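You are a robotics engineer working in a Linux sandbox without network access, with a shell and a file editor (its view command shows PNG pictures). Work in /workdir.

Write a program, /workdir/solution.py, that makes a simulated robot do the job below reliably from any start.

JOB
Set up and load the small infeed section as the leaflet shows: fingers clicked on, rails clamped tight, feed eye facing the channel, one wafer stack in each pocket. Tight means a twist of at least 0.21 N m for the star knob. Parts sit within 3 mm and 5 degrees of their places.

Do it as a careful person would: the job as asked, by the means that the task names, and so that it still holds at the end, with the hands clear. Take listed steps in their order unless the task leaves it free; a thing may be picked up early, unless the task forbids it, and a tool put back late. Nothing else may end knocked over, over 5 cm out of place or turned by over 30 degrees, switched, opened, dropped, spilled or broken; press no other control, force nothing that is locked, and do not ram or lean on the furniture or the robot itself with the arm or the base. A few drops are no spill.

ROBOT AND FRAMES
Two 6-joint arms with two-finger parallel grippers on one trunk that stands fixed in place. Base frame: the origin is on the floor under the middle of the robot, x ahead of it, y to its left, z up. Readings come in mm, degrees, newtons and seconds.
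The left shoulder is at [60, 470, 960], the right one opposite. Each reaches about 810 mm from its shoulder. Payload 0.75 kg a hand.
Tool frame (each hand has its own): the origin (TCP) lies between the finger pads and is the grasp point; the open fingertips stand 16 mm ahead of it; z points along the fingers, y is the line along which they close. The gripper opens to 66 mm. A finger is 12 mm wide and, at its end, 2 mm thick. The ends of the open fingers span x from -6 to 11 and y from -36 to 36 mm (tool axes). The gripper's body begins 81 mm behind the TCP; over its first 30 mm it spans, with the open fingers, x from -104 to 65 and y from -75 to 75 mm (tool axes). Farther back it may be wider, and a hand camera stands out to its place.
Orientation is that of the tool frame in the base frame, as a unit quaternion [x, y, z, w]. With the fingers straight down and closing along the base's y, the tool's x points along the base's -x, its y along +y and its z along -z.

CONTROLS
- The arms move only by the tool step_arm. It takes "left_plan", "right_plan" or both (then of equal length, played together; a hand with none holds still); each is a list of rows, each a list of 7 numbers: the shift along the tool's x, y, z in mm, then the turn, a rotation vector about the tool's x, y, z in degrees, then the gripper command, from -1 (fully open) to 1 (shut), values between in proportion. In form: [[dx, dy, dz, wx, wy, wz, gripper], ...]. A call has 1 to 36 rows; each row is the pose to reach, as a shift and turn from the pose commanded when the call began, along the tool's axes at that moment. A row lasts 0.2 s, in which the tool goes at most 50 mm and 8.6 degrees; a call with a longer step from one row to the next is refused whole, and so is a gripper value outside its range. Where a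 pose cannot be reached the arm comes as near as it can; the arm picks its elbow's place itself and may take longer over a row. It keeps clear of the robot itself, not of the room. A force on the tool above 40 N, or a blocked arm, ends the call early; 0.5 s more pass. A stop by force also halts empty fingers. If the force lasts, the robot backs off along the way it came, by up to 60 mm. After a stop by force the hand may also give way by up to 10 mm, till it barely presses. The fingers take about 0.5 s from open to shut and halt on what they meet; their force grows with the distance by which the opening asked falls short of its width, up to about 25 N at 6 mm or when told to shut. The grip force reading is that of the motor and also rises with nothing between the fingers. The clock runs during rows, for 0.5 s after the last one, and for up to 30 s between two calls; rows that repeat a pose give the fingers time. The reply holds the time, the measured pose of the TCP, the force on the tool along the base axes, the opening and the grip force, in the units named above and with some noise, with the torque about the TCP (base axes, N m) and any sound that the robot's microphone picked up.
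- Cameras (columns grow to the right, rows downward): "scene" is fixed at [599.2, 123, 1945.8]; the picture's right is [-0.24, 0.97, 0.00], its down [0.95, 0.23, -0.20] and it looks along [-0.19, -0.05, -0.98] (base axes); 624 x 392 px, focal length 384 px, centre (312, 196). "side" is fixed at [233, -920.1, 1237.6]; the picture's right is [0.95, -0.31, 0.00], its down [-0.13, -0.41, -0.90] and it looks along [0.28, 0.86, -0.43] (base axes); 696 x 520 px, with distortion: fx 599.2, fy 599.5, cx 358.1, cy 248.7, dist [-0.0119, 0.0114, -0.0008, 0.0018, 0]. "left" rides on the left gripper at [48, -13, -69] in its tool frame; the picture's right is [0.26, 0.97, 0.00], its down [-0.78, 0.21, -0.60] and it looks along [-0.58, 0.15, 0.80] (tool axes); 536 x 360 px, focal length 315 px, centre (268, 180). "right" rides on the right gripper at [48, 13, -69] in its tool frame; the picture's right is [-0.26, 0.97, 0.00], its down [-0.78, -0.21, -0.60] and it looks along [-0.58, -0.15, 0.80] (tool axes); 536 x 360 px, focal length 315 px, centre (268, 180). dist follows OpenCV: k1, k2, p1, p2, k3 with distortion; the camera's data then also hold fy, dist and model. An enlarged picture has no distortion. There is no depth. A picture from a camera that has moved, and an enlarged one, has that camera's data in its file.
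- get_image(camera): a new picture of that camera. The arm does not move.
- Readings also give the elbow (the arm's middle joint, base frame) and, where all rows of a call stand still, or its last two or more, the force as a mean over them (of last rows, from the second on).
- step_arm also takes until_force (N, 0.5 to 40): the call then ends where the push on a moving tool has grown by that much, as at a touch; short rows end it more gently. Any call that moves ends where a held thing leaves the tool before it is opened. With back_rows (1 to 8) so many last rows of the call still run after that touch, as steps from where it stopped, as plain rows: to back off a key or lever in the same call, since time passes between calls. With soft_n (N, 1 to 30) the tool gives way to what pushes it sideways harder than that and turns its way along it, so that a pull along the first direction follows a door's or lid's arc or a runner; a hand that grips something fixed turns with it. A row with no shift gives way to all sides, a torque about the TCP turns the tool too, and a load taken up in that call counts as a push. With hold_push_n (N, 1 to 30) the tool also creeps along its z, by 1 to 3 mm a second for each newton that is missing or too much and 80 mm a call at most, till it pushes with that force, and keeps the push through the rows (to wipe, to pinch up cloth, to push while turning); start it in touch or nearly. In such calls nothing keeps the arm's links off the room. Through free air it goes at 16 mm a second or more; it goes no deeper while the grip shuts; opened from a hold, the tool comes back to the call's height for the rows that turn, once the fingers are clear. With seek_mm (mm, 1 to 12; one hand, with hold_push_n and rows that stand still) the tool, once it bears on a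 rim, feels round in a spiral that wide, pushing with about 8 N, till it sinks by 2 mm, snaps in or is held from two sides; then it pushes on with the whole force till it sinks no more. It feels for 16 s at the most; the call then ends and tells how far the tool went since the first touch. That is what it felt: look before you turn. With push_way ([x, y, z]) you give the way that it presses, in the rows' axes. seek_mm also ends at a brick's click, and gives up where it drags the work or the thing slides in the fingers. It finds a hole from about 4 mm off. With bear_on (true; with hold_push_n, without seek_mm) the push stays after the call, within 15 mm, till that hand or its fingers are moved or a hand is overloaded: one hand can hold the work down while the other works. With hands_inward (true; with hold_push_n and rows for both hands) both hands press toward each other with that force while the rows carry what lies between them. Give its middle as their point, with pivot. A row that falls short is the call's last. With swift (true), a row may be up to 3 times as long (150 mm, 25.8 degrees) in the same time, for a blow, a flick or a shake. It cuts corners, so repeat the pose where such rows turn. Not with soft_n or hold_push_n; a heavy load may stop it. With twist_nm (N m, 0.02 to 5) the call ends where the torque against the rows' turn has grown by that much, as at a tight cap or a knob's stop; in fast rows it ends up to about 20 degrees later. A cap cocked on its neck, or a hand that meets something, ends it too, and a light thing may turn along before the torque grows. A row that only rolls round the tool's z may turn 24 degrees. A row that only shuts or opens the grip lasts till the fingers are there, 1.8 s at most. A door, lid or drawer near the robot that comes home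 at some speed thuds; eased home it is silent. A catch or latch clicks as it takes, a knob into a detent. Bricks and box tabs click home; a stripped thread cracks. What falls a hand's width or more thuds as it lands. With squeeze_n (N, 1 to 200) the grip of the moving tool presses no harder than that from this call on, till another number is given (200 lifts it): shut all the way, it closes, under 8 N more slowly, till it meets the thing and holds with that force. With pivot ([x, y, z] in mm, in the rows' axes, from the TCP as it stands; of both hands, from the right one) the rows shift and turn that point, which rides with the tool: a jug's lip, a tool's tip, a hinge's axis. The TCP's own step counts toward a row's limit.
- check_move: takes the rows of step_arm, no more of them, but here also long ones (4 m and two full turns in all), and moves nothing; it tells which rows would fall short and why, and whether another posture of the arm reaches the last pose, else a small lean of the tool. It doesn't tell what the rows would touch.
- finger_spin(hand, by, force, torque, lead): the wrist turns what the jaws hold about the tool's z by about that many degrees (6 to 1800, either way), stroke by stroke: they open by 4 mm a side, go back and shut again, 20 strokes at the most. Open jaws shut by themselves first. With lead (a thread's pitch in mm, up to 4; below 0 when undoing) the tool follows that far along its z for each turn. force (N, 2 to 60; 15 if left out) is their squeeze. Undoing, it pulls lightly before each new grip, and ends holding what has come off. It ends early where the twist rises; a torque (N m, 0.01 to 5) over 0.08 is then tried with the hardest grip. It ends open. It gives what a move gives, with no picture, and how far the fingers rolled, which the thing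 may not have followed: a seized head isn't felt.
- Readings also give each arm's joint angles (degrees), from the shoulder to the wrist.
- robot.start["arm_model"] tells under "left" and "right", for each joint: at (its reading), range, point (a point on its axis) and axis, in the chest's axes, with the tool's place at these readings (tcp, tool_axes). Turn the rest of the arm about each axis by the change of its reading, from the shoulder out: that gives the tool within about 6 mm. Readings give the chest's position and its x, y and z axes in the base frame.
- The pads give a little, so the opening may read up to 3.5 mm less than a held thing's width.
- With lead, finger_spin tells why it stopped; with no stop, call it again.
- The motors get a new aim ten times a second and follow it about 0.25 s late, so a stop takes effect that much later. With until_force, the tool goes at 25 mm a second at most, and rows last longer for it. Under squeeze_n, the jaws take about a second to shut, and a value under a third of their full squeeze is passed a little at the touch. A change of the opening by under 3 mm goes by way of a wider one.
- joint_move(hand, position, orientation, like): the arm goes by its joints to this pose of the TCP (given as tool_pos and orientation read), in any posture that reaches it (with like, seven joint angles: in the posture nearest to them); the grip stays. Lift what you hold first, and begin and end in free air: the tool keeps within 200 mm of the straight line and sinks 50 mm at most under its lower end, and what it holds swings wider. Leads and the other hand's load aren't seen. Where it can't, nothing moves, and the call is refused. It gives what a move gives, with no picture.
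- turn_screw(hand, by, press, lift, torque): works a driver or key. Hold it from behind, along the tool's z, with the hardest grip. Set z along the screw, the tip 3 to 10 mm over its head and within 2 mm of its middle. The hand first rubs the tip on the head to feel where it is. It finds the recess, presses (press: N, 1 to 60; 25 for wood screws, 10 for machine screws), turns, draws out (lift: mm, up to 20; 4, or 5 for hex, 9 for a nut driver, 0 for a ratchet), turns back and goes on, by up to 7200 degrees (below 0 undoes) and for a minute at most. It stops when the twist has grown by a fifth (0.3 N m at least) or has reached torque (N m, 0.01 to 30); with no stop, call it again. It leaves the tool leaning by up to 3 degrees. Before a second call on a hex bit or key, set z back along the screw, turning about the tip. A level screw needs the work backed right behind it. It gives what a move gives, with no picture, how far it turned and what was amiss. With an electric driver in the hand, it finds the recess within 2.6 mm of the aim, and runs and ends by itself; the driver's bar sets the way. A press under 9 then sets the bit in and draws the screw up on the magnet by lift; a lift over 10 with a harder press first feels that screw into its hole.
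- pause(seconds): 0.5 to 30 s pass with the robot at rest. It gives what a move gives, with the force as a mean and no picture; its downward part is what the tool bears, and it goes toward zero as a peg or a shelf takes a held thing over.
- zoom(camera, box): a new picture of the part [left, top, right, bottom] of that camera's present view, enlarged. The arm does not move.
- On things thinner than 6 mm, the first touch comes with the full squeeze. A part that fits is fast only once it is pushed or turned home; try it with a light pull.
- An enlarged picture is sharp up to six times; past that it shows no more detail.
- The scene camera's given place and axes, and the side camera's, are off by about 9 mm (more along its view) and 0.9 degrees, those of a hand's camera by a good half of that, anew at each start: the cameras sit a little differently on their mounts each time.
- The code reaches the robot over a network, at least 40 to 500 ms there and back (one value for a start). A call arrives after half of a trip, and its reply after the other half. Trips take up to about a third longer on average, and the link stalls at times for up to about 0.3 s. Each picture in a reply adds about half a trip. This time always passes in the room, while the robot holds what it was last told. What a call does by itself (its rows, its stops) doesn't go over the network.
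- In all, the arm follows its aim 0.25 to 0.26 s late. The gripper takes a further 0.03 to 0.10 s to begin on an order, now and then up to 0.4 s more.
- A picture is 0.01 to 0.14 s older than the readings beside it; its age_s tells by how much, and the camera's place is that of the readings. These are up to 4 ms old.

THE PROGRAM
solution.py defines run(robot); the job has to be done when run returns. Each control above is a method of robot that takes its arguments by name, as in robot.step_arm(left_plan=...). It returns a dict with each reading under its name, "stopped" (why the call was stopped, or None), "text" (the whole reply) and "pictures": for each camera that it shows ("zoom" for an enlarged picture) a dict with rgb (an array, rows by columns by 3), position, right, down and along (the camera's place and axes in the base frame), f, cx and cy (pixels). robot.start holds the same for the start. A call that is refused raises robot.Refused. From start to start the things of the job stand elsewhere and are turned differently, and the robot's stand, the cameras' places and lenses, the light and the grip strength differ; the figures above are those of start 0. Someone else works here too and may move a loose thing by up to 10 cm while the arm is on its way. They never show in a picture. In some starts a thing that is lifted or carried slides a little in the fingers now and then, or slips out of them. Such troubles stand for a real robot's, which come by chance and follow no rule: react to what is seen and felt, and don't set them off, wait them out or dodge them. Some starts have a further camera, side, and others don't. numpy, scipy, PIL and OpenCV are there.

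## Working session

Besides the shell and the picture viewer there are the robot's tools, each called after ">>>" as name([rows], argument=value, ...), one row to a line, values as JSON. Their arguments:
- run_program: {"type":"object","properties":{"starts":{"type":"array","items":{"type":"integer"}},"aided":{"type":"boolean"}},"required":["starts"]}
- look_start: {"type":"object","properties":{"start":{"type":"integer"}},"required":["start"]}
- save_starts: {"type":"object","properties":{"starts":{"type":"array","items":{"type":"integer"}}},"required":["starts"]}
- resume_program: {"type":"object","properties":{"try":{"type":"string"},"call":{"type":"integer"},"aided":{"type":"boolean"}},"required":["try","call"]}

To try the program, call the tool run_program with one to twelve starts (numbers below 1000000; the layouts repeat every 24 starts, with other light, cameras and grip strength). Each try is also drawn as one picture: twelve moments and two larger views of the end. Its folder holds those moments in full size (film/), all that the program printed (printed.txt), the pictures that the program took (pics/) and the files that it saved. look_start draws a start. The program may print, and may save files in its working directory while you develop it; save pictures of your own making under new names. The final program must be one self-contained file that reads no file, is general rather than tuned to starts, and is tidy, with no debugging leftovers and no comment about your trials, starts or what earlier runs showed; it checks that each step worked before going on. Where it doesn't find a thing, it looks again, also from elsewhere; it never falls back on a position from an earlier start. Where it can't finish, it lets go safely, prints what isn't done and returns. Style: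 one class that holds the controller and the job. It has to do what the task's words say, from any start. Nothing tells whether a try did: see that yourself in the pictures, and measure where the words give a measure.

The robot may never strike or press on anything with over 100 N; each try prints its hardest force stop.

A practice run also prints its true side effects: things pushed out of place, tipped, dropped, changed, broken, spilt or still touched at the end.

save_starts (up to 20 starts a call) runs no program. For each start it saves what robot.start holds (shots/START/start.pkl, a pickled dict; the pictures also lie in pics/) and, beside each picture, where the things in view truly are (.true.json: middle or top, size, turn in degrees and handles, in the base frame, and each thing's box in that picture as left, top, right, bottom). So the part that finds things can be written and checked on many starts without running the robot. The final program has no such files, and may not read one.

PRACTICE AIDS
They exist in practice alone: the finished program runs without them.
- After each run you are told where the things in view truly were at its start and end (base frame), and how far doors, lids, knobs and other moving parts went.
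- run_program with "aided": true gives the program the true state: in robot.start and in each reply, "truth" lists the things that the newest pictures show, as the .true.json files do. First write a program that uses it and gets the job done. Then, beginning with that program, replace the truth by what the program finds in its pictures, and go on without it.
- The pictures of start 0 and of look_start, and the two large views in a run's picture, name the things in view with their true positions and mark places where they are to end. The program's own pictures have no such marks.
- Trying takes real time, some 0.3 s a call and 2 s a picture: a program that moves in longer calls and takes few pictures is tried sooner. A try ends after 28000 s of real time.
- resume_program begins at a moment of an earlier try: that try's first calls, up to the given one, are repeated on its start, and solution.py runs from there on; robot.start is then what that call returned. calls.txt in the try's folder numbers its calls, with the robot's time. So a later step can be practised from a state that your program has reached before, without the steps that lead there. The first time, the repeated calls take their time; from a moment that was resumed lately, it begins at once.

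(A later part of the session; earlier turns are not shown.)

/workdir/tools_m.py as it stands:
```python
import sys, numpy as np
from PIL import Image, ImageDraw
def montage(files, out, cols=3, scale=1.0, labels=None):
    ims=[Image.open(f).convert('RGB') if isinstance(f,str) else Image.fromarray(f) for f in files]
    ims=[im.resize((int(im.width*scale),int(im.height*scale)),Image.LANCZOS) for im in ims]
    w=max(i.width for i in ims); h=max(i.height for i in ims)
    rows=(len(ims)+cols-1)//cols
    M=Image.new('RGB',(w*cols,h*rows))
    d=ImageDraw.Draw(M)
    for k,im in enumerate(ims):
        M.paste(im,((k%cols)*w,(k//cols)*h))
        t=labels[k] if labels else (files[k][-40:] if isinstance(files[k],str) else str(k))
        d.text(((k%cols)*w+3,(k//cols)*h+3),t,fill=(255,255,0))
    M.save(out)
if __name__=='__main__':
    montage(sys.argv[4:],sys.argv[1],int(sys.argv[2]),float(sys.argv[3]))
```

```bash
cd /workdir && cat src/d_control.py
```

```text
class Infeed:
    """The controller and the job."""

    def __init__(self, robot):
        self.robot = robot
        self.arms = [SimpleNamespace(name=hand, jaws=-1.0, errors=np.zeros(24), columns=slice(6 + 24 * k, 30 + 24 * k),
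                                     way=np.zeros(6), sag=np.zeros(6), bias=np.zeros(3), aim_known=False, resting=False,
                                     low=False, part=None, grip=None, hold=None, wide=None, hues=[], hue=np.zeros(3))
                     for k, hand in enumerate(HANDS)]
        self.sightings, self.parts, self.lost, self.heard, self.stopped = [], [], [], [], ""
        self.note(robot.start)
        for arm in self.arms:
            arm.aim = tool_pose(arm.name, arm.joints)
        self.error_sizes = np.r_[20, 20, 1, 0.05, 0.05, 2, ERROR_SIZES, ERROR_SIZES]
        self.doubt = np.diag(self.error_sizes ** 2)
        self.bed = self.bed_guess = self.leaflet = self.front = None
        self.cleared, self.pops, self.dice = False, 0, np.random.default_rng(0)
        self.ground = ground_of(solid(box(2000, 2000, (0, TABLE + 190))))

    # ------------------------------------------------------------------------ readings

    def note(self, reply):
        self.reply = reply
        for arm in self.arms:
            joints = np.delete(reply[arm.name + "_joint angles"], 2)
            rates = joint_rates(arm.name, joints)[:3]
            rest = reply[arm.name + "_tool_pos"] + arm.bias - tool_pose(arm.name, joints)[:3, 3]
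            arm.joints = joints + rates.T @ np.linalg.solve(rates @ rates.T + 5 * np.eye(3), rest)
            arm.opening = reply[arm.name + "_opening"]
        for sound in re.findall(r"snap|click|pop", " ".join(re.findall(r"heard.*", reply["text"]))):
            self.hear(sound)

    def hear(self, sound):
        """A pop means that a clicked part has come loose; the nearer to a hand one is, the more it is in doubt."""
        self.heard.append(sound)
        if sound == "pop":
            self.pops = 1 + self.pops * any(part.doubt for part in self.parts)
            for part in self.parts:
                if part.kind.clicks and part.place is not None:
                    part.doubt = max(1 / np.linalg.norm((self.tool(arm) - part.pose)[:3, 3]) for arm in self.arms)

    def true_joints(self, arm, joints):
        return joints + arm.errors[:6] + arm.errors[6:12] * weight_torques(arm.name, joints)

    def tool(self, arm, joints=None):
        """Where the tool truly is at these joint readings."""
        joints = self.true_joints(arm, arm.joints if joints is None else joints)
        return tool_pose(arm.name, joints) @ nudge(arm.errors[12:18])

    def mount(self, arm):
        return CAMERA_MOUNTS[arm.name] @ nudge(arm.errors[18:])

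    def joints_at(self, arm, pose):
        """The joint readings at which the tool truly has this pose."""
        joints = joints_for(arm.name, pose @ inverse(nudge(arm.errors[12:18]))) - arm.errors[:6]
        return joints - arm.errors[6:12] * weight_torques(arm.name, joints)

    # ------------------------------------------------------------------------ moving

    def play(self, plans, **options):
        """Sends each arm through its list of commanded poses; tells whether it got to the end."""
        moves = [list(map(between, [arm.aim, *aims], aims)) for arm, aims in plans]
        longest = np.array([48, 8.2]) * (3 if options.get("swift") else 1)
        sizes = np.linalg.norm(np.reshape(moves, (len(plans), -1, 2, 3)), axis=-1) / longest
        pieces = np.maximum(1, np.ceil(sizes.max((0, 2)))).astype(int)
        rows = [[start @ nudge(move * (k + 1) / count) for start, move, count in zip([arm.aim, *aims], steps, pieces)
                 for k in range(count)] for (arm, aims), steps in zip(plans, moves)]
        for first in range(0, len(rows[0]), 36):
            orders = {}
            for (arm, _), aims in zip(plans, rows):
                aims = aims[first:first + 36]
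                orders[arm.name + "_plan"] = [[*between(arm.aim, aim).tolist(), arm.jaws] for aim in aims]
                arm.aim = aims[-1]
            self.note(self.robot.step_arm(**orders, **options))
            self.stopped = self.reply["stopped"] or "out of reach" * ("out of reach" in self.reply["text"])
            for arm, _ in plans:
                arm.aim_known &= not self.stopped and shakiness(arm.joints) < 0.2
                if self.stopped:
                    self.find_aim(arm)
            self.check_holds()
            if self.stopped:
                return False
        return True

    def aims_for(self, arm, path, force=(0, 0, 0)):
        """Commanded poses that lead the joints along the path in spite of sag and friction, pressing with `force`."""
        aims = []
        for before, joints in zip([arm.joints, *path], path):
            arm.way = np.clip(arm.way + (joints - before) / 0.05, -1, 1)
            sag, slack = dead_band(arm.name, joints)
            press = GIVE * (np.asarray(force) @ joint_rates(arm.name, joints)[:3]) / RAD / 1000
            aims.append(tool_pose(arm.name, np.clip(joints - sag - arm.sag + arm.way * slack + press, *JOINT_ENDS)))
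        return aims

    def follow(self, *paths, **options):
        """Moves each arm along its path of joint readings and leaves it at ease, unless that would shake it."""
        plans = [(arm, self.aims_for(arm, path)) for arm, path in paths]
        for (arm, aims), (_, path) in zip(plans, () if end_shaky(paths) else paths):
            arm.way, arm.joints = np.zeros(6), path[-1]
            aims += [aims[-1], aims[-1], *self.aims_for(arm, path[-1:])]
        return self.play(plans, **options)

    def line(self, arm, start, goal, pace, length=None):
        """Joint readings along a straight way at `pace` mm a row, slowing down at its end."""
        move, count = between(start, goal), int((length or distance(start, goal)) / pace) + 1
        shares = np.r_[np.arange(1, count), count - 0.35, count] / count
        return [self.joints_at(arm, start @ nudge(move * share)) for share in shares]

    def glide(self, goals, pace):
        """Moves each arm straight to its goal, all in step; a shaky arm arrives best with one long last row."""
        length = max(distance(self.tool(arm), goal) for arm, goal in goals)
        paths = [(arm, self.line(arm, self.tool(arm), goal, pace, length)) for arm, goal in goals]
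        return self.follow(*((arm, path[:-3] + path[-1:] if end_shaky(paths) else path) for arm, path in paths))

    def settle(self, goals, within):
        """Corrects each tool's place until it is within so many mm of its goal along each base axis."""
        shaky = max(shakiness(arm.joints) for arm, _ in goals)
        within = np.add(within, shaky * np.array([0.6, 0.6, 4]))
        for attempt in range(4 + int(6 * shaky)):
            if all(np.linalg.norm((goal - self.tool(arm))[:3, 3] / within) < 1 for arm, goal in goals):
                break
            paths = [(arm, [self.joints_at(arm, goal)]) for arm, goal in goals]
            for arm, path in paths if attempt else ():
                arm.sag = arm.sag + (0.6 - 0.4 * shaky) * np.clip(arm.joints - path[0], -0.3, 0.3)
            self.follow(*paths)

    def find_aim(self, arm):
        """After a call that ended early, a move by the joints makes the commanded pose known again."""
        if not arm.aim_known:
            arm.way = np.zeros(6)
            aim = self.aims_for(arm, [arm.joints])[0]
            self.note(self.robot.joint_move(
                hand=arm.name, position=aim[:3, 3].tolist(), like=np.insert(arm.joints, 2, 0).tolist(),
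                orientation=Rotation.from_matrix(aim[:3, :3]).as_quat().tolist()))
            arm.aim, arm.aim_known = aim, True

    def set_jaws(self, arms, opening, rows=2, **options):
        """Sets the jaws' opening; with no rows they get there during the next move."""
        for arm in arms:
            arm.jaws = float(np.clip(1 - opening / 33, -1, 1))
        if rows:
            self.play([(arm, [arm.aim] * rows) for arm in arms], **options)

    def lack(self, arm, pose):
        """By how much the hand, with what it holds, would have to rise from this pose to keep each margin."""
        points = hand_points(arm.name, [arm.opening, 33 * (1 - arm.jaws)]).reshape(-1, 3)
        if arm.part:
            points = np.r_[points, apply(arm.hold, arm.part.kind.points)]
        return lack(self.ground, apply(pose, points))

    def raised(self, arm, pose, margin):
        return shift(z=np.clip(self.lack(arm, pose)[MARGINS.index(margin)], 0, 90)) @ pose

    def way_to(self, arm, goal):
        """Joint readings that lead straight up, over all that stands about, and straight down to the goal."""
        here = self.tool(arm)
        ends = [self.raised(arm, pose, MARGINS[-1]) for pose in (here, goal)]
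        first, last = (self.joints_at(arm, pose) for pose in ends)
        count = int(np.linalg.norm((last - first) * [1.6, 1.8, 1.5, 1, 1, 1]) / 8) + 1
        over, lifts = np.linspace(first, last, count + 1)[1:], np.zeros(count)
        for k in range(count - 1):
            while lifts[k] < 30 and self.lack(arm, self.tool(arm, over[k] - lifts[k] * np.eye(6)[1]))[-1] > 1:
                lifts[k] += 1
        over[:-1, 1] -= (lifts - 2.5 * abs(np.subtract.outer(range(count), range(count)))).max(1)[:-1]
        rise = self.line(arm, here, ends[0], 15) if ends[0][2, 3] > here[2, 3] + 2 else []
        return [*rise, *over, *self.line(arm, ends[1], goal, 12)]

    def travel(self, arm, goal, alone=True):
        """Takes the tool to the goal; unless both hands are to work, the other one first goes to its rest."""
        for other in self.arms:
            if alone and other is not arm:
                self.rest(other)
        arm.resting, arm.sag = False, np.zeros(6)
        self.find_aim(arm)
        for _ in range(3):
            if self.follow((arm, self.way_to(arm, goal))):
                return
        raise RuntimeError(f"the {arm.name} arm is held up")

    def rest(self, arm, swing=0.0):
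        if not arm.resting or swing:
            self.travel(arm, self.tool(arm, np.array([swing, -15, 100, 0, 90, 0])), alone=False)
            arm.resting = True

    # ------------------------------------------------------------------------ looking

    def look(self, arm, at=None, size=100.0):
        """A picture from the hand's camera, enlarged to show `size` mm round the point `at`."""
        if shakiness(arm.joints) > 0.2:
            self.note(self.robot.pause(seconds=0.7))
        if at is None:
            view = arm.wide = view_of(self.robot.get_image(camera=arm.name)["pictures"][arm.name])
        else:
            seen = apply(inverse(self.tool(arm) @ self.mount(arm)), at)
            half = arm.wide.size / 2 * np.clip(size * arm.wide.f / seen[2] / arm.wide.size[1], 1 / 6, 0.9)
            middle = np.clip(pixels(arm.wide, seen), half, arm.wide.size - half)
            frame = np.r_[middle - half, middle + half].astype(int).tolist()
            view = view_of(self.robot.zoom(camera=arm.name, box=frame)["pictures"]["zoom"])
        view.joints = joints_for(arm.name, view.read @ inverse(CAMERA_MOUNTS[arm.name]))
        miss = (tool_pose(arm.name, view.joints) - tool_pose(arm.name, arm.joints))[:3, 3]
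        arm.joints, arm.bias = view.joints, arm.bias + 0.15 * np.clip(miss, -1, 1)
        view.arm, view.hue, view.pose = arm, arm.hue, self.tool(arm) @ self.mount(arm)
        view.covered = silhouette(view, jaw_bodies(arm.opening), inverse(self.mount(arm)), 1.0)
        return view

    def expected(self, arm, joints):
        """The pose of the bed (or, with no joints, of the jaws) in the hand's camera, and its rates by the errors."""
        rates = np.zeros((6, len(self.error_sizes)))
        own = rates[:, arm.columns]
        if joints is None:
            own[:, 18:] = -adjoint(self.mount(arm))
            return inverse(self.mount(arm)), rates
        frames = [inverse(self.bed) @ frame for frame in link_frames(arm.name, self.true_joints(arm, joints))]
        origins, axes = joint_lines(arm.name, frames)
        tool = frames[-1] @ nudge(arm.errors[12:18])
        camera = tool @ self.mount(arm)
        by_joint = np.r_[np.cross(origins, axes).T * RAD, axes.T]
        own[:] = -np.c_[by_joint, by_joint * weight_torques(arm.name, joints), adjoint(tool), adjoint(camera)]
        rates[:, :6] = np.eye(6)
        return inverse(camera), rates

    def learn(self, arm, joints, fit, blur):
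        """Takes in one more sighting and works out the bed's pose and the arms' errors from all of them."""
        soften = np.linalg.inv(2 * np.eye(6) + fit.weight @ blur)
        self.sightings.append(SimpleNamespace(arm=arm, joints=joints, pose=fit.pose, weight=soften @ fit.weight,
                                              pull=soften @ fit.pull))
        for _ in range(3 if len(self.sightings) < 24 else 1):
            weight = np.diag(self.error_sizes ** -2.0)
            pull = -weight @ np.concatenate([between(self.bed_guess, self.bed), *(a.errors for a in self.arms)])
            for seen in self.sightings:
                pose, rates = self.expected(seen.arm, seen.joints)
                tug = seen.pull - seen.weight @ between(seen.pose, pose)
                seen.misfit = tug @ np.linalg.solve(seen.weight + 0.01 * np.eye(6), tug)
                trust = 1 / np.sqrt(1 + seen.misfit / 20)
                weight += trust * rates.T @ seen.weight @ rates
                pull += trust * rates.T @ tug
            self.doubt = np.linalg.inv(weight)
            change = self.doubt @ pull
            self.bed = self.bed @ nudge(change[:6])
            for each in self.arms:
                each.errors = each.errors + change[each.columns]

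    def sight_jaws(self, arm):
        view = self.look(arm)
        view.covered[:] = 0
        guess, rates = self.expected(arm, None)
        fit = search(view, jaw_lines(arm.opening), guess, rates @ self.doubt @ rates.T + spread(0.5, 0.1))
        if fit.support > 0.6:
            self.learn(arm, None, fit, spread(0.1, 0.1))

    def sight_bed(self, view):
        """Learns from what the picture shows of the bed; tells whether the bed was there."""
        arm = view.arm
        parts = [(part, part.pose) for part in self.parts]
        if arm.part:
            parts.append((arm.part, self.tool(arm) @ arm.hold))
        bodies = [apply(pose, np.concatenate(part.kind.shape.corners)) for part, pose in parts]
        view = copy.copy(view)
        view.covered = view.covered | silhouette(view, bodies, inverse(view.pose), 3.0)
        guess, rates = self.expected(arm, view.joints)
        blur = spread(0.5, 0.15, inverse(guess))
        fit = search(view, BED, guess, rates @ self.doubt @ rates.T + 4 * blur)
        seen = fit.support > 0.5 and fit.count > 60
        if seen:
            self.learn(arm, view.joints, fit, blur)
        return seen

    def sight_table(self, view):
        """Notes the hue that the table round the bed has in this camera."""
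        points = grid(self.bed[:3, 3], (200, 450), 20).reshape(-1, 3)
        uv = pixels(view, apply(inverse(view.pose), points[shown(view, points, placed(BED_BULK, self.bed).planes)]))
        tones = np.log(np.array([lookup(view.rgb[..., k], uv) for k in range(3)]).T + 12)
        view.arm.hues += [tone - tone[1] for tone in tones if tone[2] > tone[0] + 0.05]
        if view.arm.hues:
            view.arm.hue = np.median(view.arm.hues, axis=0).astype(np.float32)

    def viewpoints(self, arm, target, away, lowest=865):
        """Free tool poses from which the hand's camera looks at the target past the jaws."""
        spot = apply(self.mount(arm), away * unit(np.array([0, -0.27, 1])))
        outward = heading(target - shoulder(arm.name))
        turns = (turn("z", outward + swing) @ turn("y", 180 - tilt) @ turn("z", roll)
                 for swing, tilt, roll in itertools.product((-45, 0, 45), (-25, -10, 15, 35), range(-150, 151, 30)))
        poses = np.array([pose_of(target - axes[:3, :3] @ spot, axes) for axes in turns])
        joints = joints_for(arm.name, poses) - arm.errors[:6]
        return [pose for pose in poses[(joint_room(joints) > 6) & (abs(joints[:, 3]) < 80)]
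                if pose[2, 3] > lowest and self.lack(arm, pose)[-1] < -10]

    def calibrate(self, arm):
        """Looks at the jaws, and at the bed from the poses that tell most of the arm's errors; gives the good views."""
        def gain(pose):
            bed, rates = self.expected(arm, self.joints_at(arm, pose))
            return np.linalg.slogdet(spread(0.7, 0.2, inverse(bed)) + rates @ self.doubt @ rates.T)[1]

        for opening in (24, 66):
            self.set_jaws([arm], opening)
            self.sight_jaws(arm)
        views, tried = [], []
        while len(views) < 6 and len(tried) < 3 + 2 * len(views):
            target = apply(self.bed, [0, -HANDS[arm.name] * (190, 110)[len(views) % 2], DECK])
            poses = self.viewpoints(arm, target, (330, 260, 230, 200)[min(len(views), 3)], 865 if views else 930)
            tried.append(max(poses, key=lambda pose: gain(pose) - 50 * is_near(pose, tried)))
            self.travel(arm, tried[-1])
            view = self.look(arm)
            if self.sight_bed(view):
                views.append(view)
        return views
```

```bash
cd /workdir && cat show.sh lg.sh && ./show.sh runs/038_start24 'v152*,v153*,v154*,v155*,v156*,v157*,v158*,v159*,v160*' 3 1 && ./lg.sh 038_start24 | grep -n "v15[0-9]" | head -3
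```

```text
#!/bin/bash
# show.sh rundir-or-'' pattern cols scale
cd /workdir; d=${1:-$(ls -d runs/* | tail -1)}
python -c "
import glob,os
from tools_m import montage
fs=sorted(f for p in '$2'.split(',') for f in glob.glob('$d/'+p)); print(len(fs))
montage(fs,'tmp/m1.png',${3:-4},${4:-0.7},[os.path.basename(f) for f in fs])"
#!/bin/bash
# lg.sh run [grep -v pattern] : compact log
sed 's/array//g; s/np.float64//g; s/  */ /g; s/\[ /[/g; s/ \]/]/g; s/merit //; s/ sup [0-9.]* n [0-9]*//; s/; the commanded pose.*//; s/^CHECKPOINT.*\] /CP /' /workdir/runs/$1/out.txt | grep -v "${2:-^zzz}" | cut -c1-165
9
603: locate v150 l eye True 0.83 [425.7 407.4 757.4] yaw 14.0 tilt 0.1 moved [-0.4 1.1 -0.5] [0. 0. -0.77 -0.79] 
605: locate v151 l eye True 0.98 [425.8 406.7 757.4] yaw 14.1 tilt 0.2 moved [0.1 -0.7 0.] [0. 0. -1.31 -1.39] 
612: locate v152 r eye True 0.83 [377.2 -10.1 758.1] yaw -87.5 tilt 0.1 moved [0.7 -3.5 2.] [1.4 -0.17 -1.31 -1.39] 
```

View /workdir/tmp/m1.png

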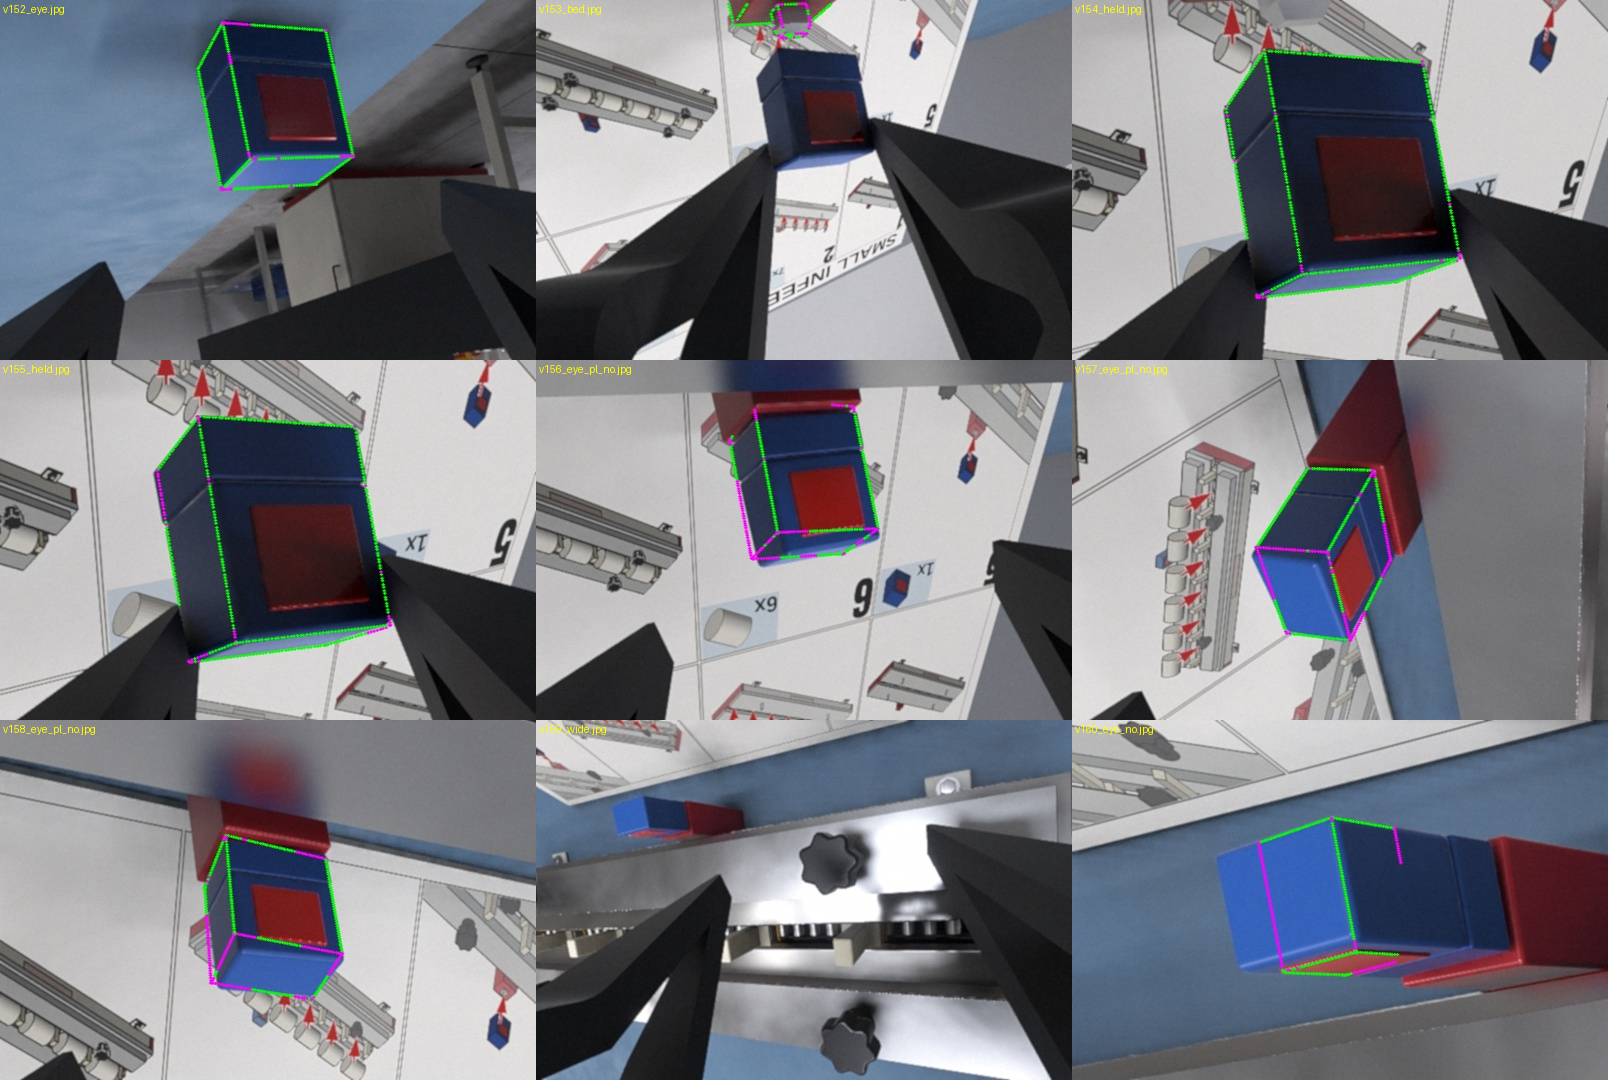

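```bash
cd /workdir && ./lg.sh 038_start24 | sed -n 600,650p; cat dev/drop.py; cat dev/full.py; cat dev/log.py; cat dev/debug.py
```

```text
 locate v149 r knob True 0.90 [560.5 -123.2 817.2] yaw 53.9 tilt 0.8 moved [0. 0.1 -0.2] OFF [-0.2 -0.3 0.7] yaw 53.7 tilt 0.8
 withdraw [1551 2949] [41.7] [(43.5, 44.0)]
CP 1551 2949.3
 locate v150 l eye True 0.83 [425.7 407.4 757.4] yaw 14.0 tilt 0.1 moved [-0.4 1.1 -0.5] [0. 0. -0.77 -0.79] 
 ROUTE [1555 2960] eye [426. 407. 757.] left tilt 5 head 14 w 27.4 [0. 0. 7.] -> None [376. -7. 756.] tilt 5 head -90 [0.03 0.07]
 locate v151 l eye True 0.98 [425.8 406.7 757.4] yaw 14.1 tilt 0.2 moved [0.1 -0.7 0.] [0. 0. -1.31 -1.39] 
 take [1563 2983] [(26.9, 21.1, ([0.4, -0.3, -0.1, -0.2, 0.1, 0.1]))]
 rub 0.9 (([1.6, -1.4, 3.4]), -0.7) -> (([-0.5, 0.8, 0.6]), -0.6)
 rub 2.0 (([1.8, -1.9, 3.8]), 0.9) -> (([-0.8, 0.1, -0.3]), -1.7)
 lower [1570 3004] True (([-1.1, -2.1, 9.6]), -1.8) -> (([1.5, -2.4, -0.4]), 2.7)
 withdraw [1572 3008] [26.9] [(41.4, 42.0)]
 ROUTE [1572 3008] eye [376. -7. 756.] right tilt 49 head 125 w 33.2 [2. 2. 14.] -> 0 [690. -7. 819.] tilt 63 head 35 [6.43 27.63]
 locate v152 r eye True 0.83 [377.2 -10.1 758.1] yaw -87.5 tilt 0.1 moved [0.7 -3.5 2.] [1.4 -0.17 -1.31 -1.39] 
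 take [1583 3036] [(32.5, 20.7, ([-0.1, 0.4, -0.6, -0.1, -0.1, -0.1]))]
 bed v153 True 0.64 107 local [-0.25 0.13 -0.23] learnt [-0.1 0.03 -0.14]
 held v154 32.5 0.93 [0.6 -0.4 -0.2 -0.4 0.8 1.5] 0.90 [0.6 -0.4 -0.2 -0.7 0.9 1.7] 
 rub 0.9 (([0.3, 0.6, 12.4]), 4.7) -> (([0.1, -0.3, 9.1]), -4.5)
 rub 2.0 (([0.3, 2.8, 14.3]), 4.1) -> (([1.3, 1.2, 20.3]), -4.1)
 rub 0.9 (([1.4, 1.2, 9.]), 5.7) -> (([-1.4, -1.6, 5.1]), -9.1)
 rub 2.0 (([0.6, 0.4, 8.3]), 5.7) -> (([-0.6, 0.5, 7.]), -8.6)
 lower [1598 3063] False (([0.1, 0.2, 17.7]), 4.9) -> (([0.3, 1.3, 7.8]), 4.9)
 held v155 32.5 0.86 [-0. -0.1 -0.1 0.2 2. 0.9] 0.87 [-0.2 -0. 0. 0.5 2.9 0.9] 
 rub 0.9 (([0.8, -0. , 6.7]), 6.1) -> (([1.4, -0.2, 5.3]), -4.1)
 rub 2.0 (([1.5, -0.1, 6.5]), -6.2) -> (([-0.3, -0.9, 4.3]), -6.8)
 lower [1612 3080] True (([-0. , 0.3, 13.9]), -6.5) -> (([-0.1, -0.7, 4.1]), 6.1)
 click [1617 3087] False 5 [0.2 -0.7 3.1] [5.0, 5.0, 10.1] pops 0
 withdraw [1619 3090] [32.5] [(47.2, 47.3)]
 locate v156 r eye False 0.21 [689.7 -7.1 819.1] yaw 179.6 tilt 12.0 moved [0. 0. 0.] [1.4 -0.17 -1.31 -1.39] OFF [3.5 1.7 -0.3] yaw -0.6 tilt 12.0
 locate v157 r eye False 0.31 [689.7 -7.1 819.1] yaw 179.6 tilt 12.0 moved [0. 0. 0.] [1.4 -0.17 -1.31 -1.39] OFF [3.5 1.7 -0.3] yaw -0.6 tilt 12.0
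 locate v158 r eye False 0.32 [689.7 -7.1 819.1] yaw 179.6 tilt 12.0 moved [0. 0. 0.] [1.4 -0.17 -1.31 -1.39] OFF [3.5 1.7 -0.3] yaw -0.6 tilt 12.0
#### PRINT Trying again: the eye is not true in its place
CP 1633 3110.3
 locate v160 r eye False 0.50 [713.7 84.9 749.2] yaw 0.0 tilt 90.0 moved [0. 0. 0.] [0. 0. 0. 0.] 
 locate v161 r eye False 0.48 [717.7 98.9 749.2] yaw 90.0 tilt 90.0 moved [0. 0. 0.] [0. 0. 0. 0.] 
 scan v159 [1638 3118] right [656. -175. 969.] missing [0, 0, 0, 1, 0] cpu 4.9
 locate v163 r eye False 0.52 [711.7 62.9 749.2] yaw 90.0 tilt 90.0 moved [0. 0. 0.] [0. 0. 0. 0.] 
 scan v162 [1643 3131] right [664. -107. 965.] missing [0, 0, 0, 1, 0] cpu 3.6
 scan v164 [1648 3148] right [578. -166. 948.] missing [0, 0, 0, 1, 0] cpu 1.0
 locate v166 l eye True 0.65 [713.9 -102.8 749.6] yaw -100.2 tilt 106.0 moved [0.2 2.3 0.3] [0. 0. -0.6 -0.6] 
 scan v165 [1653 3164] left [659. 157. 971.] missing [0, 0, 0, 0, 0] cpu 1.1
 scan v167 [1655 3172] left [539. 586. 1045.] missing [0, 0, 0, 1, 0] cpu 2.1
 scan v168 [1657 3179] left [568. 263. 1057.] missing [0, 0, 0, 1, 0] cpu 2.9
 scan v169 [1660 3191] right [375. -379. 1061.] missing [0, 0, 0, 1, 0] cpu 0.3
 scan v170 [1662 3196] right [390. -209. 1063.] missing [0, 0, 0, 1, 0] cpu 0.7
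 scan v171 [1665 3204] left [376. 435. 1061.] missing [0, 0, 0, 1, 0] cpu 0.1
 scan v172 [1667 3209] left [497. 309. 1058.] missing [0, 0, 0, 1, 0] cpu 1.2
 scan v173 [1669 3215] left [402. 236. 1062.] missing [0, 0, 0, 1, 0] cpu 2.7
 locate v175 l eye True 0.84 [703.4 -105.7 749.4] yaw -92.3 tilt 101.4 moved [-1.1 2.8 0.2] [0. 0. -0.6 -0.6] 
 scan v174 [1672 3223] left [670. 214. 1010.] missing [0, 0, 0, 0, 0] cpu 1.2
 locate v176 r eye False -1.26 [703.4 -105.7 749.4] yaw -92.3 tilt 101.4 moved [0. 0. 0.] [0. 0. -0.6 -0.6] 
 locate v177 r eye False -1.12 [703.4 -105.7 749.4] yaw -92.3 tilt 101.4 moved [0. 0. 0.] [0. 0. -0.6 -0.6] 

def run(robot):
    s = Logged(Timed(robot)); P(time.strftime('%X'))
    try:
        if robot.start['time_s'] > 1: resume(s)
        else: s.prepare()
        rng = np.random.default_rng(int(abs(s.bed[0, 3]) * 1000))
        for kind, how in DROPS:
            if not s.lost and not any(p.fallen for p in s.loose(kind)):
                checkpoint(s, 'drop')
                part = min(s.loose(kind), key=lambda p: s.awkwardness(p, s.things(p)) + rng.uniform(0, 3))
                place = s.open_places(kind)[0]
                if kind is EYE: s.find_lens(part)
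                leg = s.route(part, place); s.take(part, [(leg.arm, leg.grip)]); a = leg.arm
                if how == 'deck':
                    s.ground = ground_of(s.things()); spot = apply(s.bed, [-42, rng.uniform(-20, 120), DECK])
                    ws = [s.ways(kind, shift(*spot) @ turn('z', y) @ kind.rests[0], [leg.grip]) for y in range(0, 360, 15)]; h = int(a is s.arms[1])
                    w = min(ws, key=lambda w: w.costs[h, 0]); s.set_down(w.tools[h, 0] @ inverse(leg.grip.pose))
                    P('DROPPED on deck', pstr(part.pose)); part.pose = shift(rng.uniform(-30, 10), rng.choice([-70, 70])) @ part.pose; s.lose(part); s.rest(a)
            if a.part:
                T = shift(z=55) @ s.tool(a); s.glide([(a, T)], 12)
                an = rng.uniform(0, 6.28); s.glide([(a, T @ nudge([0, 0, 0, 22 * np.cos(an), 22 * np.sin(an), 0]))], 15)
                a.part = None; s.lost.append((s.tool(a) @ a.hold)[:3, 3]); s.set_jaws([a], 66, 5)
                P('DROPPED', kind.name, s.lost[-1].round())
            known = [p for p in s.parts if not p.fallen]; place = s.open_places(kind)[0]
            for attempt in range(4):
                checkpoint(s, 'recover')
                try:
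                    s.recover(); s.find_missing()
                    part = [p for p in s.loose(kind) if not any(p is q for q in known)][0]
                    P('FOUND', kind.name, pstr(part.pose), part.fallen)
                    other = s.obstacle(part)
                    if other: s.move(other)
                    s.move(part, place); P('DONE', kind.name); break
                except RuntimeError as e: print('mishap', e)
            else:
                s.recover(); s.lost = []
                for p in s.parts: p.fallen = False
                if any(map(s.missing, KINDS)): break
        s.finish()
    except Exception: P(traceback.format_exc())
    s.dump(); P(time.strftime('%X'), s.undone())
DROPS = ((FINGER, 'deck'), (FINGER, 'drop'), (FINGER, 'deck'), (EYE, 'drop'))

def run(robot):
    s = Logged(Timed(robot)); P(time.strftime('%X'))
    try:
        if robot.start['time_s'] > 1: resume(s)
        else: s.prepare()
        s.work(); s.finish()
    except Exception: P(traceback.format_exc())
    s.dump(); P(time.strftime('%X'), s.undone())

_last = {}
_judge, _search = judge, search
def judge(view, kind, fresh, fit, screens):
    _judge(view, kind, fresh, fit, screens); _last.setdefault('fits', []).append(fit); _last['view'] = view; return fit
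def search(view, *a, **k):
    fit = _search(view, *a, **k); _last.setdefault('found', []).append(fit); _last['found'] = _last['found'][-4:]; _last['sview'] = view; return fit
def print(*a, **k):
    import builtins
    builtins.print(*a, **k) if 'file' in k else P('#### PRINT', *a)
def pstr(T): return '%s yaw %.1f tilt %.1f' % (T[:3, 3].round(1), heading(T[:, 0]), angle_between(T[:3, 2], UP))
def tstr(T): return 'tilt %.0f head %.0f' % (angle_between(T[:3, 2], -UP), heading(-T[:, 0]))
def vs_truth(s, kind, T):
    ts = [t for t in s.robot.truth or [] if kind.name in t['name']]
    if not ts: return ''
    t = min(ts, key=lambda t: np.linalg.norm(t['centre'] - T[:3, 3])); d = T[:3, 3] - t['centre']
    return '' if np.linalg.norm(d) > 40 else 'TRUE d %s %.1f t%s' % (d.round(1), wrap(heading(T[:, 0]) - t['yaw'], 360 / 7 if kind is KNOB else 180), t['tilt'])
class Stream:
    f = open('stream.pkl', 'wb')
    def append(s, d): pickle.dump(d, s.f); s.f.flush()
class Logged(Infeed):
    data = Stream(); keep = False
    def t(s): return '[%d %.0f]' % (s.robot.n, s.reply['time_s'])
    def note(s, reply):
        super().note(reply)
        if reply is not s.robot.start and extra(reply): P('   !', s.t(), [x[:150] for x in extra(reply)])
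    def locate(s, arm, part, *a):
        _last['fits'] = []; before = part.pose; was = part.merit; ok = super().locate(arm, part, *a); fit = max(_last['fits'], key=lambda f: f.merit); v = _last['view']
        save(part.kind.name + ('' if part.place is None else '_pl') + ('' if ok else '_no'), draw(v, [fit])); s.data.append(slim(v, what='zoom', kind=part.kind.name, guess=before, ok=ok, n=_count[0], hue=v.hue, seen=was, place=part.place, fallen=part.fallen, bed=s.bed, parts=[(p.kind.name, p.pose) for p in s.parts if p is not part]))
        P('   locate v%03d' % _count[0], arm.name[0], part.kind.name, ok, 'merit %.2f sup %.2f n %d' % (fit.merit, fit.support, fit.count), pstr(part.pose), 'moved', (part.pose - before)[:3, 3].round(1), vs_truth(s, part.kind, part.pose), part.votes if part.kind is EYE else '',
          '' if part.place is None else 'OFF ' + pstr(inverse(s.bed @ part.kind.places[part.place]) @ part.pose)); return ok
    def scan(s, view, *a):
        t = time.process_time(); s.data.append(slim(view, what='wide', hue=view.hue, n=_count[0] + 1, bed=s.bed, parts=[(p.kind.name, p.pose) for p in s.parts])); save('wide', view.rgb); n = _count[0]; super().scan(view, *a)
        P('  scan v%03d' % n, s.t(), view.arm.name, view.pose[:3, 3].round(), 'missing', [s.missing(k) for k in KINDS], 'cpu %.1f' % (time.process_time() - t))
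    def route(s, part, place):
        g = super().route(part, place); P(' ROUTE', s.t(), part.kind.name, part.pose[:3, 3].round(), g.arm.name, tstr(part.pose @ g.grip.pose), 'w %.1f' % g.grip.width, apply(g.grip.pose, PAD).round(), '->', g.place, g.goal[:3, 3].round(), tstr(g.goal @ g.grip.pose), np.array(g.costs)); return g
    def take(s, part, choices):
        try: super().take(part, choices)
        finally: P('  take', s.t(), [(a.opening, s.reply[a.name + '_gripper_force'], between(part.pose @ g.pose, s.tool(a)).round(1)) for a, g in choices])
    def sight_held(s, arm):
        H = arm.hold; _last['found'] = []
        try: super().sight_held(arm)
        finally:
            v = _last['sview']; save('held', draw(v, _last['found'][:1])); s.data.append(slim(v, what='held', kind=arm.part.kind.name, n=_count[0], hold=H, mount=s.mount(arm), opening=arm.opening, hue=v.hue))
            P('   held v%03d' % _count[0], arm.opening, *['%.2f %s' % (f.support, between(shift(*PAD), s.mount(arm) @ f.pose @ inverse(H) @ shift(*PAD)).round(1)) for f in _last['found']], vs_truth(s, arm.part.kind, s.tool(arm) @ arm.hold))
    def sight_bed(s, view):
        a = view.arm; T0 = inverse(s.bed) @ s.tool(a); ok = super().sight_bed(view)
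        if a.part:
            f = _last['found'][-1]; save('bed', draw(view, [f])); P('   bed v%03d' % _count[0], ok, '%.2f %d' % (f.support, f.count), 'local', (inverse(f.pose) @ inverse(s.mount(a)) - T0)[:3, 3], 'learnt', (inverse(s.bed) @ s.tool(a) - T0)[:3, 3])
        return ok
    def off(s, goal): return [((s.tool(a) - T)[:3, 3].round(1), s.reply[a.name + '_force'][2]) for a, T in s.tools_for(goal)]
    def lower(s, goal, *a):
        b = s.off(goal); ok = super().lower(goal, *a); P('  lower', s.t(), ok, *b, '->', *s.off(goal)); return ok
    def rub(s, goal, r):
        b = s.off(goal); super().rub(goal, r); P('   rub', r, *b, '->', *s.off(goal))
    def withdraw(s, arms):
        b = [a.opening for a in arms]; super().withdraw(arms); P('   withdraw', s.t(), b, [(round(33 * (1 - a.jaws), 1), a.opening) for a in arms])
    def click(s, arm, tool):
        n = s.robot.n; ok = super().click(arm, tool); P('  click', s.t(), ok, s.robot.n - n, (s.tool(arm) - tool)[:3, 3].round(1), s.reply[arm.name + '_force'], 'pops', s.pops); return ok
    def swing(s, arm, knob, start, end, pace, **o):
        r = super().swing(arm, knob, start, end, pace, **o)
        if o: P('   swing', s.t(), '%.0f..%.0f -> %.0f pace %.1f z %.1f' % (start, end, r, pace, knob[2, 3] - s.bed[2, 3]), (s.tool(arm) - screwed(knob, r) @ arm.grip.pose)[:3, 3].round(1), arm.opening, s.reply[arm.name + '_gripper_force'], s.reply[arm.name + '_torque'][2])
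        return r
    def advance(s):
        checkpoint(s, s.undone()); super().advance()
    def prepare(s):
        super().prepare(); P('bed', s.t(), pstr(s.bed), 'leaflet', s.leaflet.corners[0][:2].mean(0) - s.bed[:3, 3], [a.errors[:6] for a in s.arms])
    def dump(s):
        pickle.dump(dict(bed=s.bed, leaflet=s.leaflet, errors=[a.errors for a in s.arms], parts=[(p.kind.name, p.pose) for p in s.parts]), open('data.pkl', 'wb')); import resource; P(s.robot.report(), s.t(), resource.getrusage(0).ru_maxrss // 1024, 'MB')

import pickle, time, traceback
np.set_printoptions(precision=2, suppress=True, linewidth=220)
_out = open('out.txt', 'w')
import builtins
def P(*a): builtins.print(*a, file=_out, flush=True)
def draw(view, fits, scale=1):
    im = cv2.resize(view.rgb.astype(np.uint8), None, fx=scale, fy=scale, interpolation=cv2.INTER_CUBIC)
    for fit in fits:
        if not fit.count: continue
        uv = (pixels(view, apply(fit.pose, fit.points)) + .5) * scale - .5
        for p, m in zip(uv, fit.met): cv2.circle(im, (int(p[0] * 16), int(p[1] * 16)), 16, (0, 255, 0) if m else (255, 0, 255), -1, cv2.LINE_AA, 4)
    return im
def slim(view, **kw):
    return dict(rgb=view.rgb.astype(np.uint8), f=view.f, cx=view.centre[0] + .5, cy=view.centre[1] + .5, position=view.read[:3, 3], right=view.read[:3, 0], down=view.read[:3, 1], along=view.read[:3, 2],
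                pose=view.pose, covered=np.packbits(view.covered > 0), hand=view.arm.name if view.arm else None, joints=getattr(view, 'joints', None), **kw)
def extra(reply):
    return [l for l in reply['text'].split('\n') if not l.startswith(('left_', 'right_', 'chest', 'time_s')) and 'joints allow' not in l and not l.startswith('stops so far')]
class Timed:
    def __init__(s, r): s.r = r; s.start = r.start; s.Refused = r.Refused; s.t = {}; s.n = 0; s.truth = r.start.get('truth'); s.t0 = time.time()
    def __getattr__(s, name):
        def f(**kw):
            t = time.time(); s.n += 1; out = getattr(s.r, name)(**kw); e = s.t.setdefault(name, [0, 0]); e[0] += 1; e[1] += time.time() - t
            if name in ('get_image', 'zoom'): s.truth = out.get('truth')
            return out
        return f
    def report(s): return {k: (n, round(t)) for k, (n, t) in s.t.items()}, round(time.time() - s.t0), round(time.process_time())
def checkpoint(s, tag):
    for a in s.arms:
        if a.wide: a.wide = SimpleNamespace(size=a.wide.size, f=a.wide.f, centre=a.wide.centre)
    pickle.dump({k: v for k, v in s.__dict__.items() if k not in ('robot', 'data')}, open(f'cp_{s.robot.n}.pkl', 'wb')); P('CHECKPOINT', tag, s.robot.n, s.reply['time_s'])
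def restore(s, path):
    s.__dict__.update(pickle.load(open(path, 'rb'))); s.robot.n = int(path.split('_')[-1][:-4])
    s.__dict__.setdefault('lost', [])
    for p in s.parts + [a.part for a in s.arms if a.part]: p.kind = {k.name: k for k in KINDS}[p.kind.name]; [p.__dict__.setdefault(*kv) for kv in dict(doubt=0., merit=1., sure=True, fast=p.place is not None and (p.kind is not KNOB or p.__dict__.get("tight"))).items()]
    for a in s.arms: a.__dict__.setdefault('low', False)
def resume(s):
    import glob
    for f in sorted(glob.glob('/workdir/runs/*/out.txt'))[::-1]:
        for l in open(f):
            if l.startswith('CHECKPOINT') and abs(float(l.split()[-1]) - s.robot.start['time_s']) < 4:
                p = f.replace('out.txt', 'cp_%s.pkl' % l.split()[-2]); r = pickle.load(open(p, 'rb'))['reply']
                if all(np.abs(np.subtract(r[h + '_tool_pos'], s.robot.start[h + '_tool_pos'])).max() < 3 for h in HANDS): restore(s, p); P('RESUMED', p); return p
    raise Exception('no checkpoint at %s' % s.robot.start['time_s'])
def side(s, p, tag, mag=6, cam='side'):
    if not hasattr(s, 'fixed_' + cam): v = view_of(s.robot.get_image(camera=cam)['pictures'][cam]); setattr(s, 'fixed_' + cam, SimpleNamespace(size=v.size, f=v.f, centre=v.centre, read=v.read))
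    v = getattr(s, 'fixed_' + cam); h = v.size / 2 / mag; m = np.clip(pixels(v, apply(inverse(v.read), p)), h, v.size - h)
    im = s.robot.zoom(camera=cam, box=np.r_[m - h, m + h].astype(int).tolist())['pictures']['zoom']['rgb']; save(tag, im)
_count = [0]
def save(tag, im): _count[0] += 1; cv2.imwrite(f'v{_count[0]:03d}_{tag}.jpg', np.asarray(im, np.uint8)[..., ::-1])
def state(s, arm, tag, ref=None):
    r = s.reply; n = arm.name; T = s.tool(arm)
    P(' ', tag, r['time_s'], 'pos', T[:3, 3] - (0 if ref is None else ref[:3, 3]), '' if ref is None else between(ref, T)[3:], 'F', r[n + '_force'], 'T', r[n + '_torque'], 'op', r[n + '_opening'], r[n + '_gripper_force'], r['stopped'] or '', extra(r) or '')
def near(s, p):
    t = min(s.robot.truth or [dict(centre=[0, 0, 0], yaw=0, tilt=0, name='')], key=lambda t: np.linalg.norm(np.array(t['centre']) - p)); return t['name'][-6:], t['centre'], t['yaw'], t['tilt']
```

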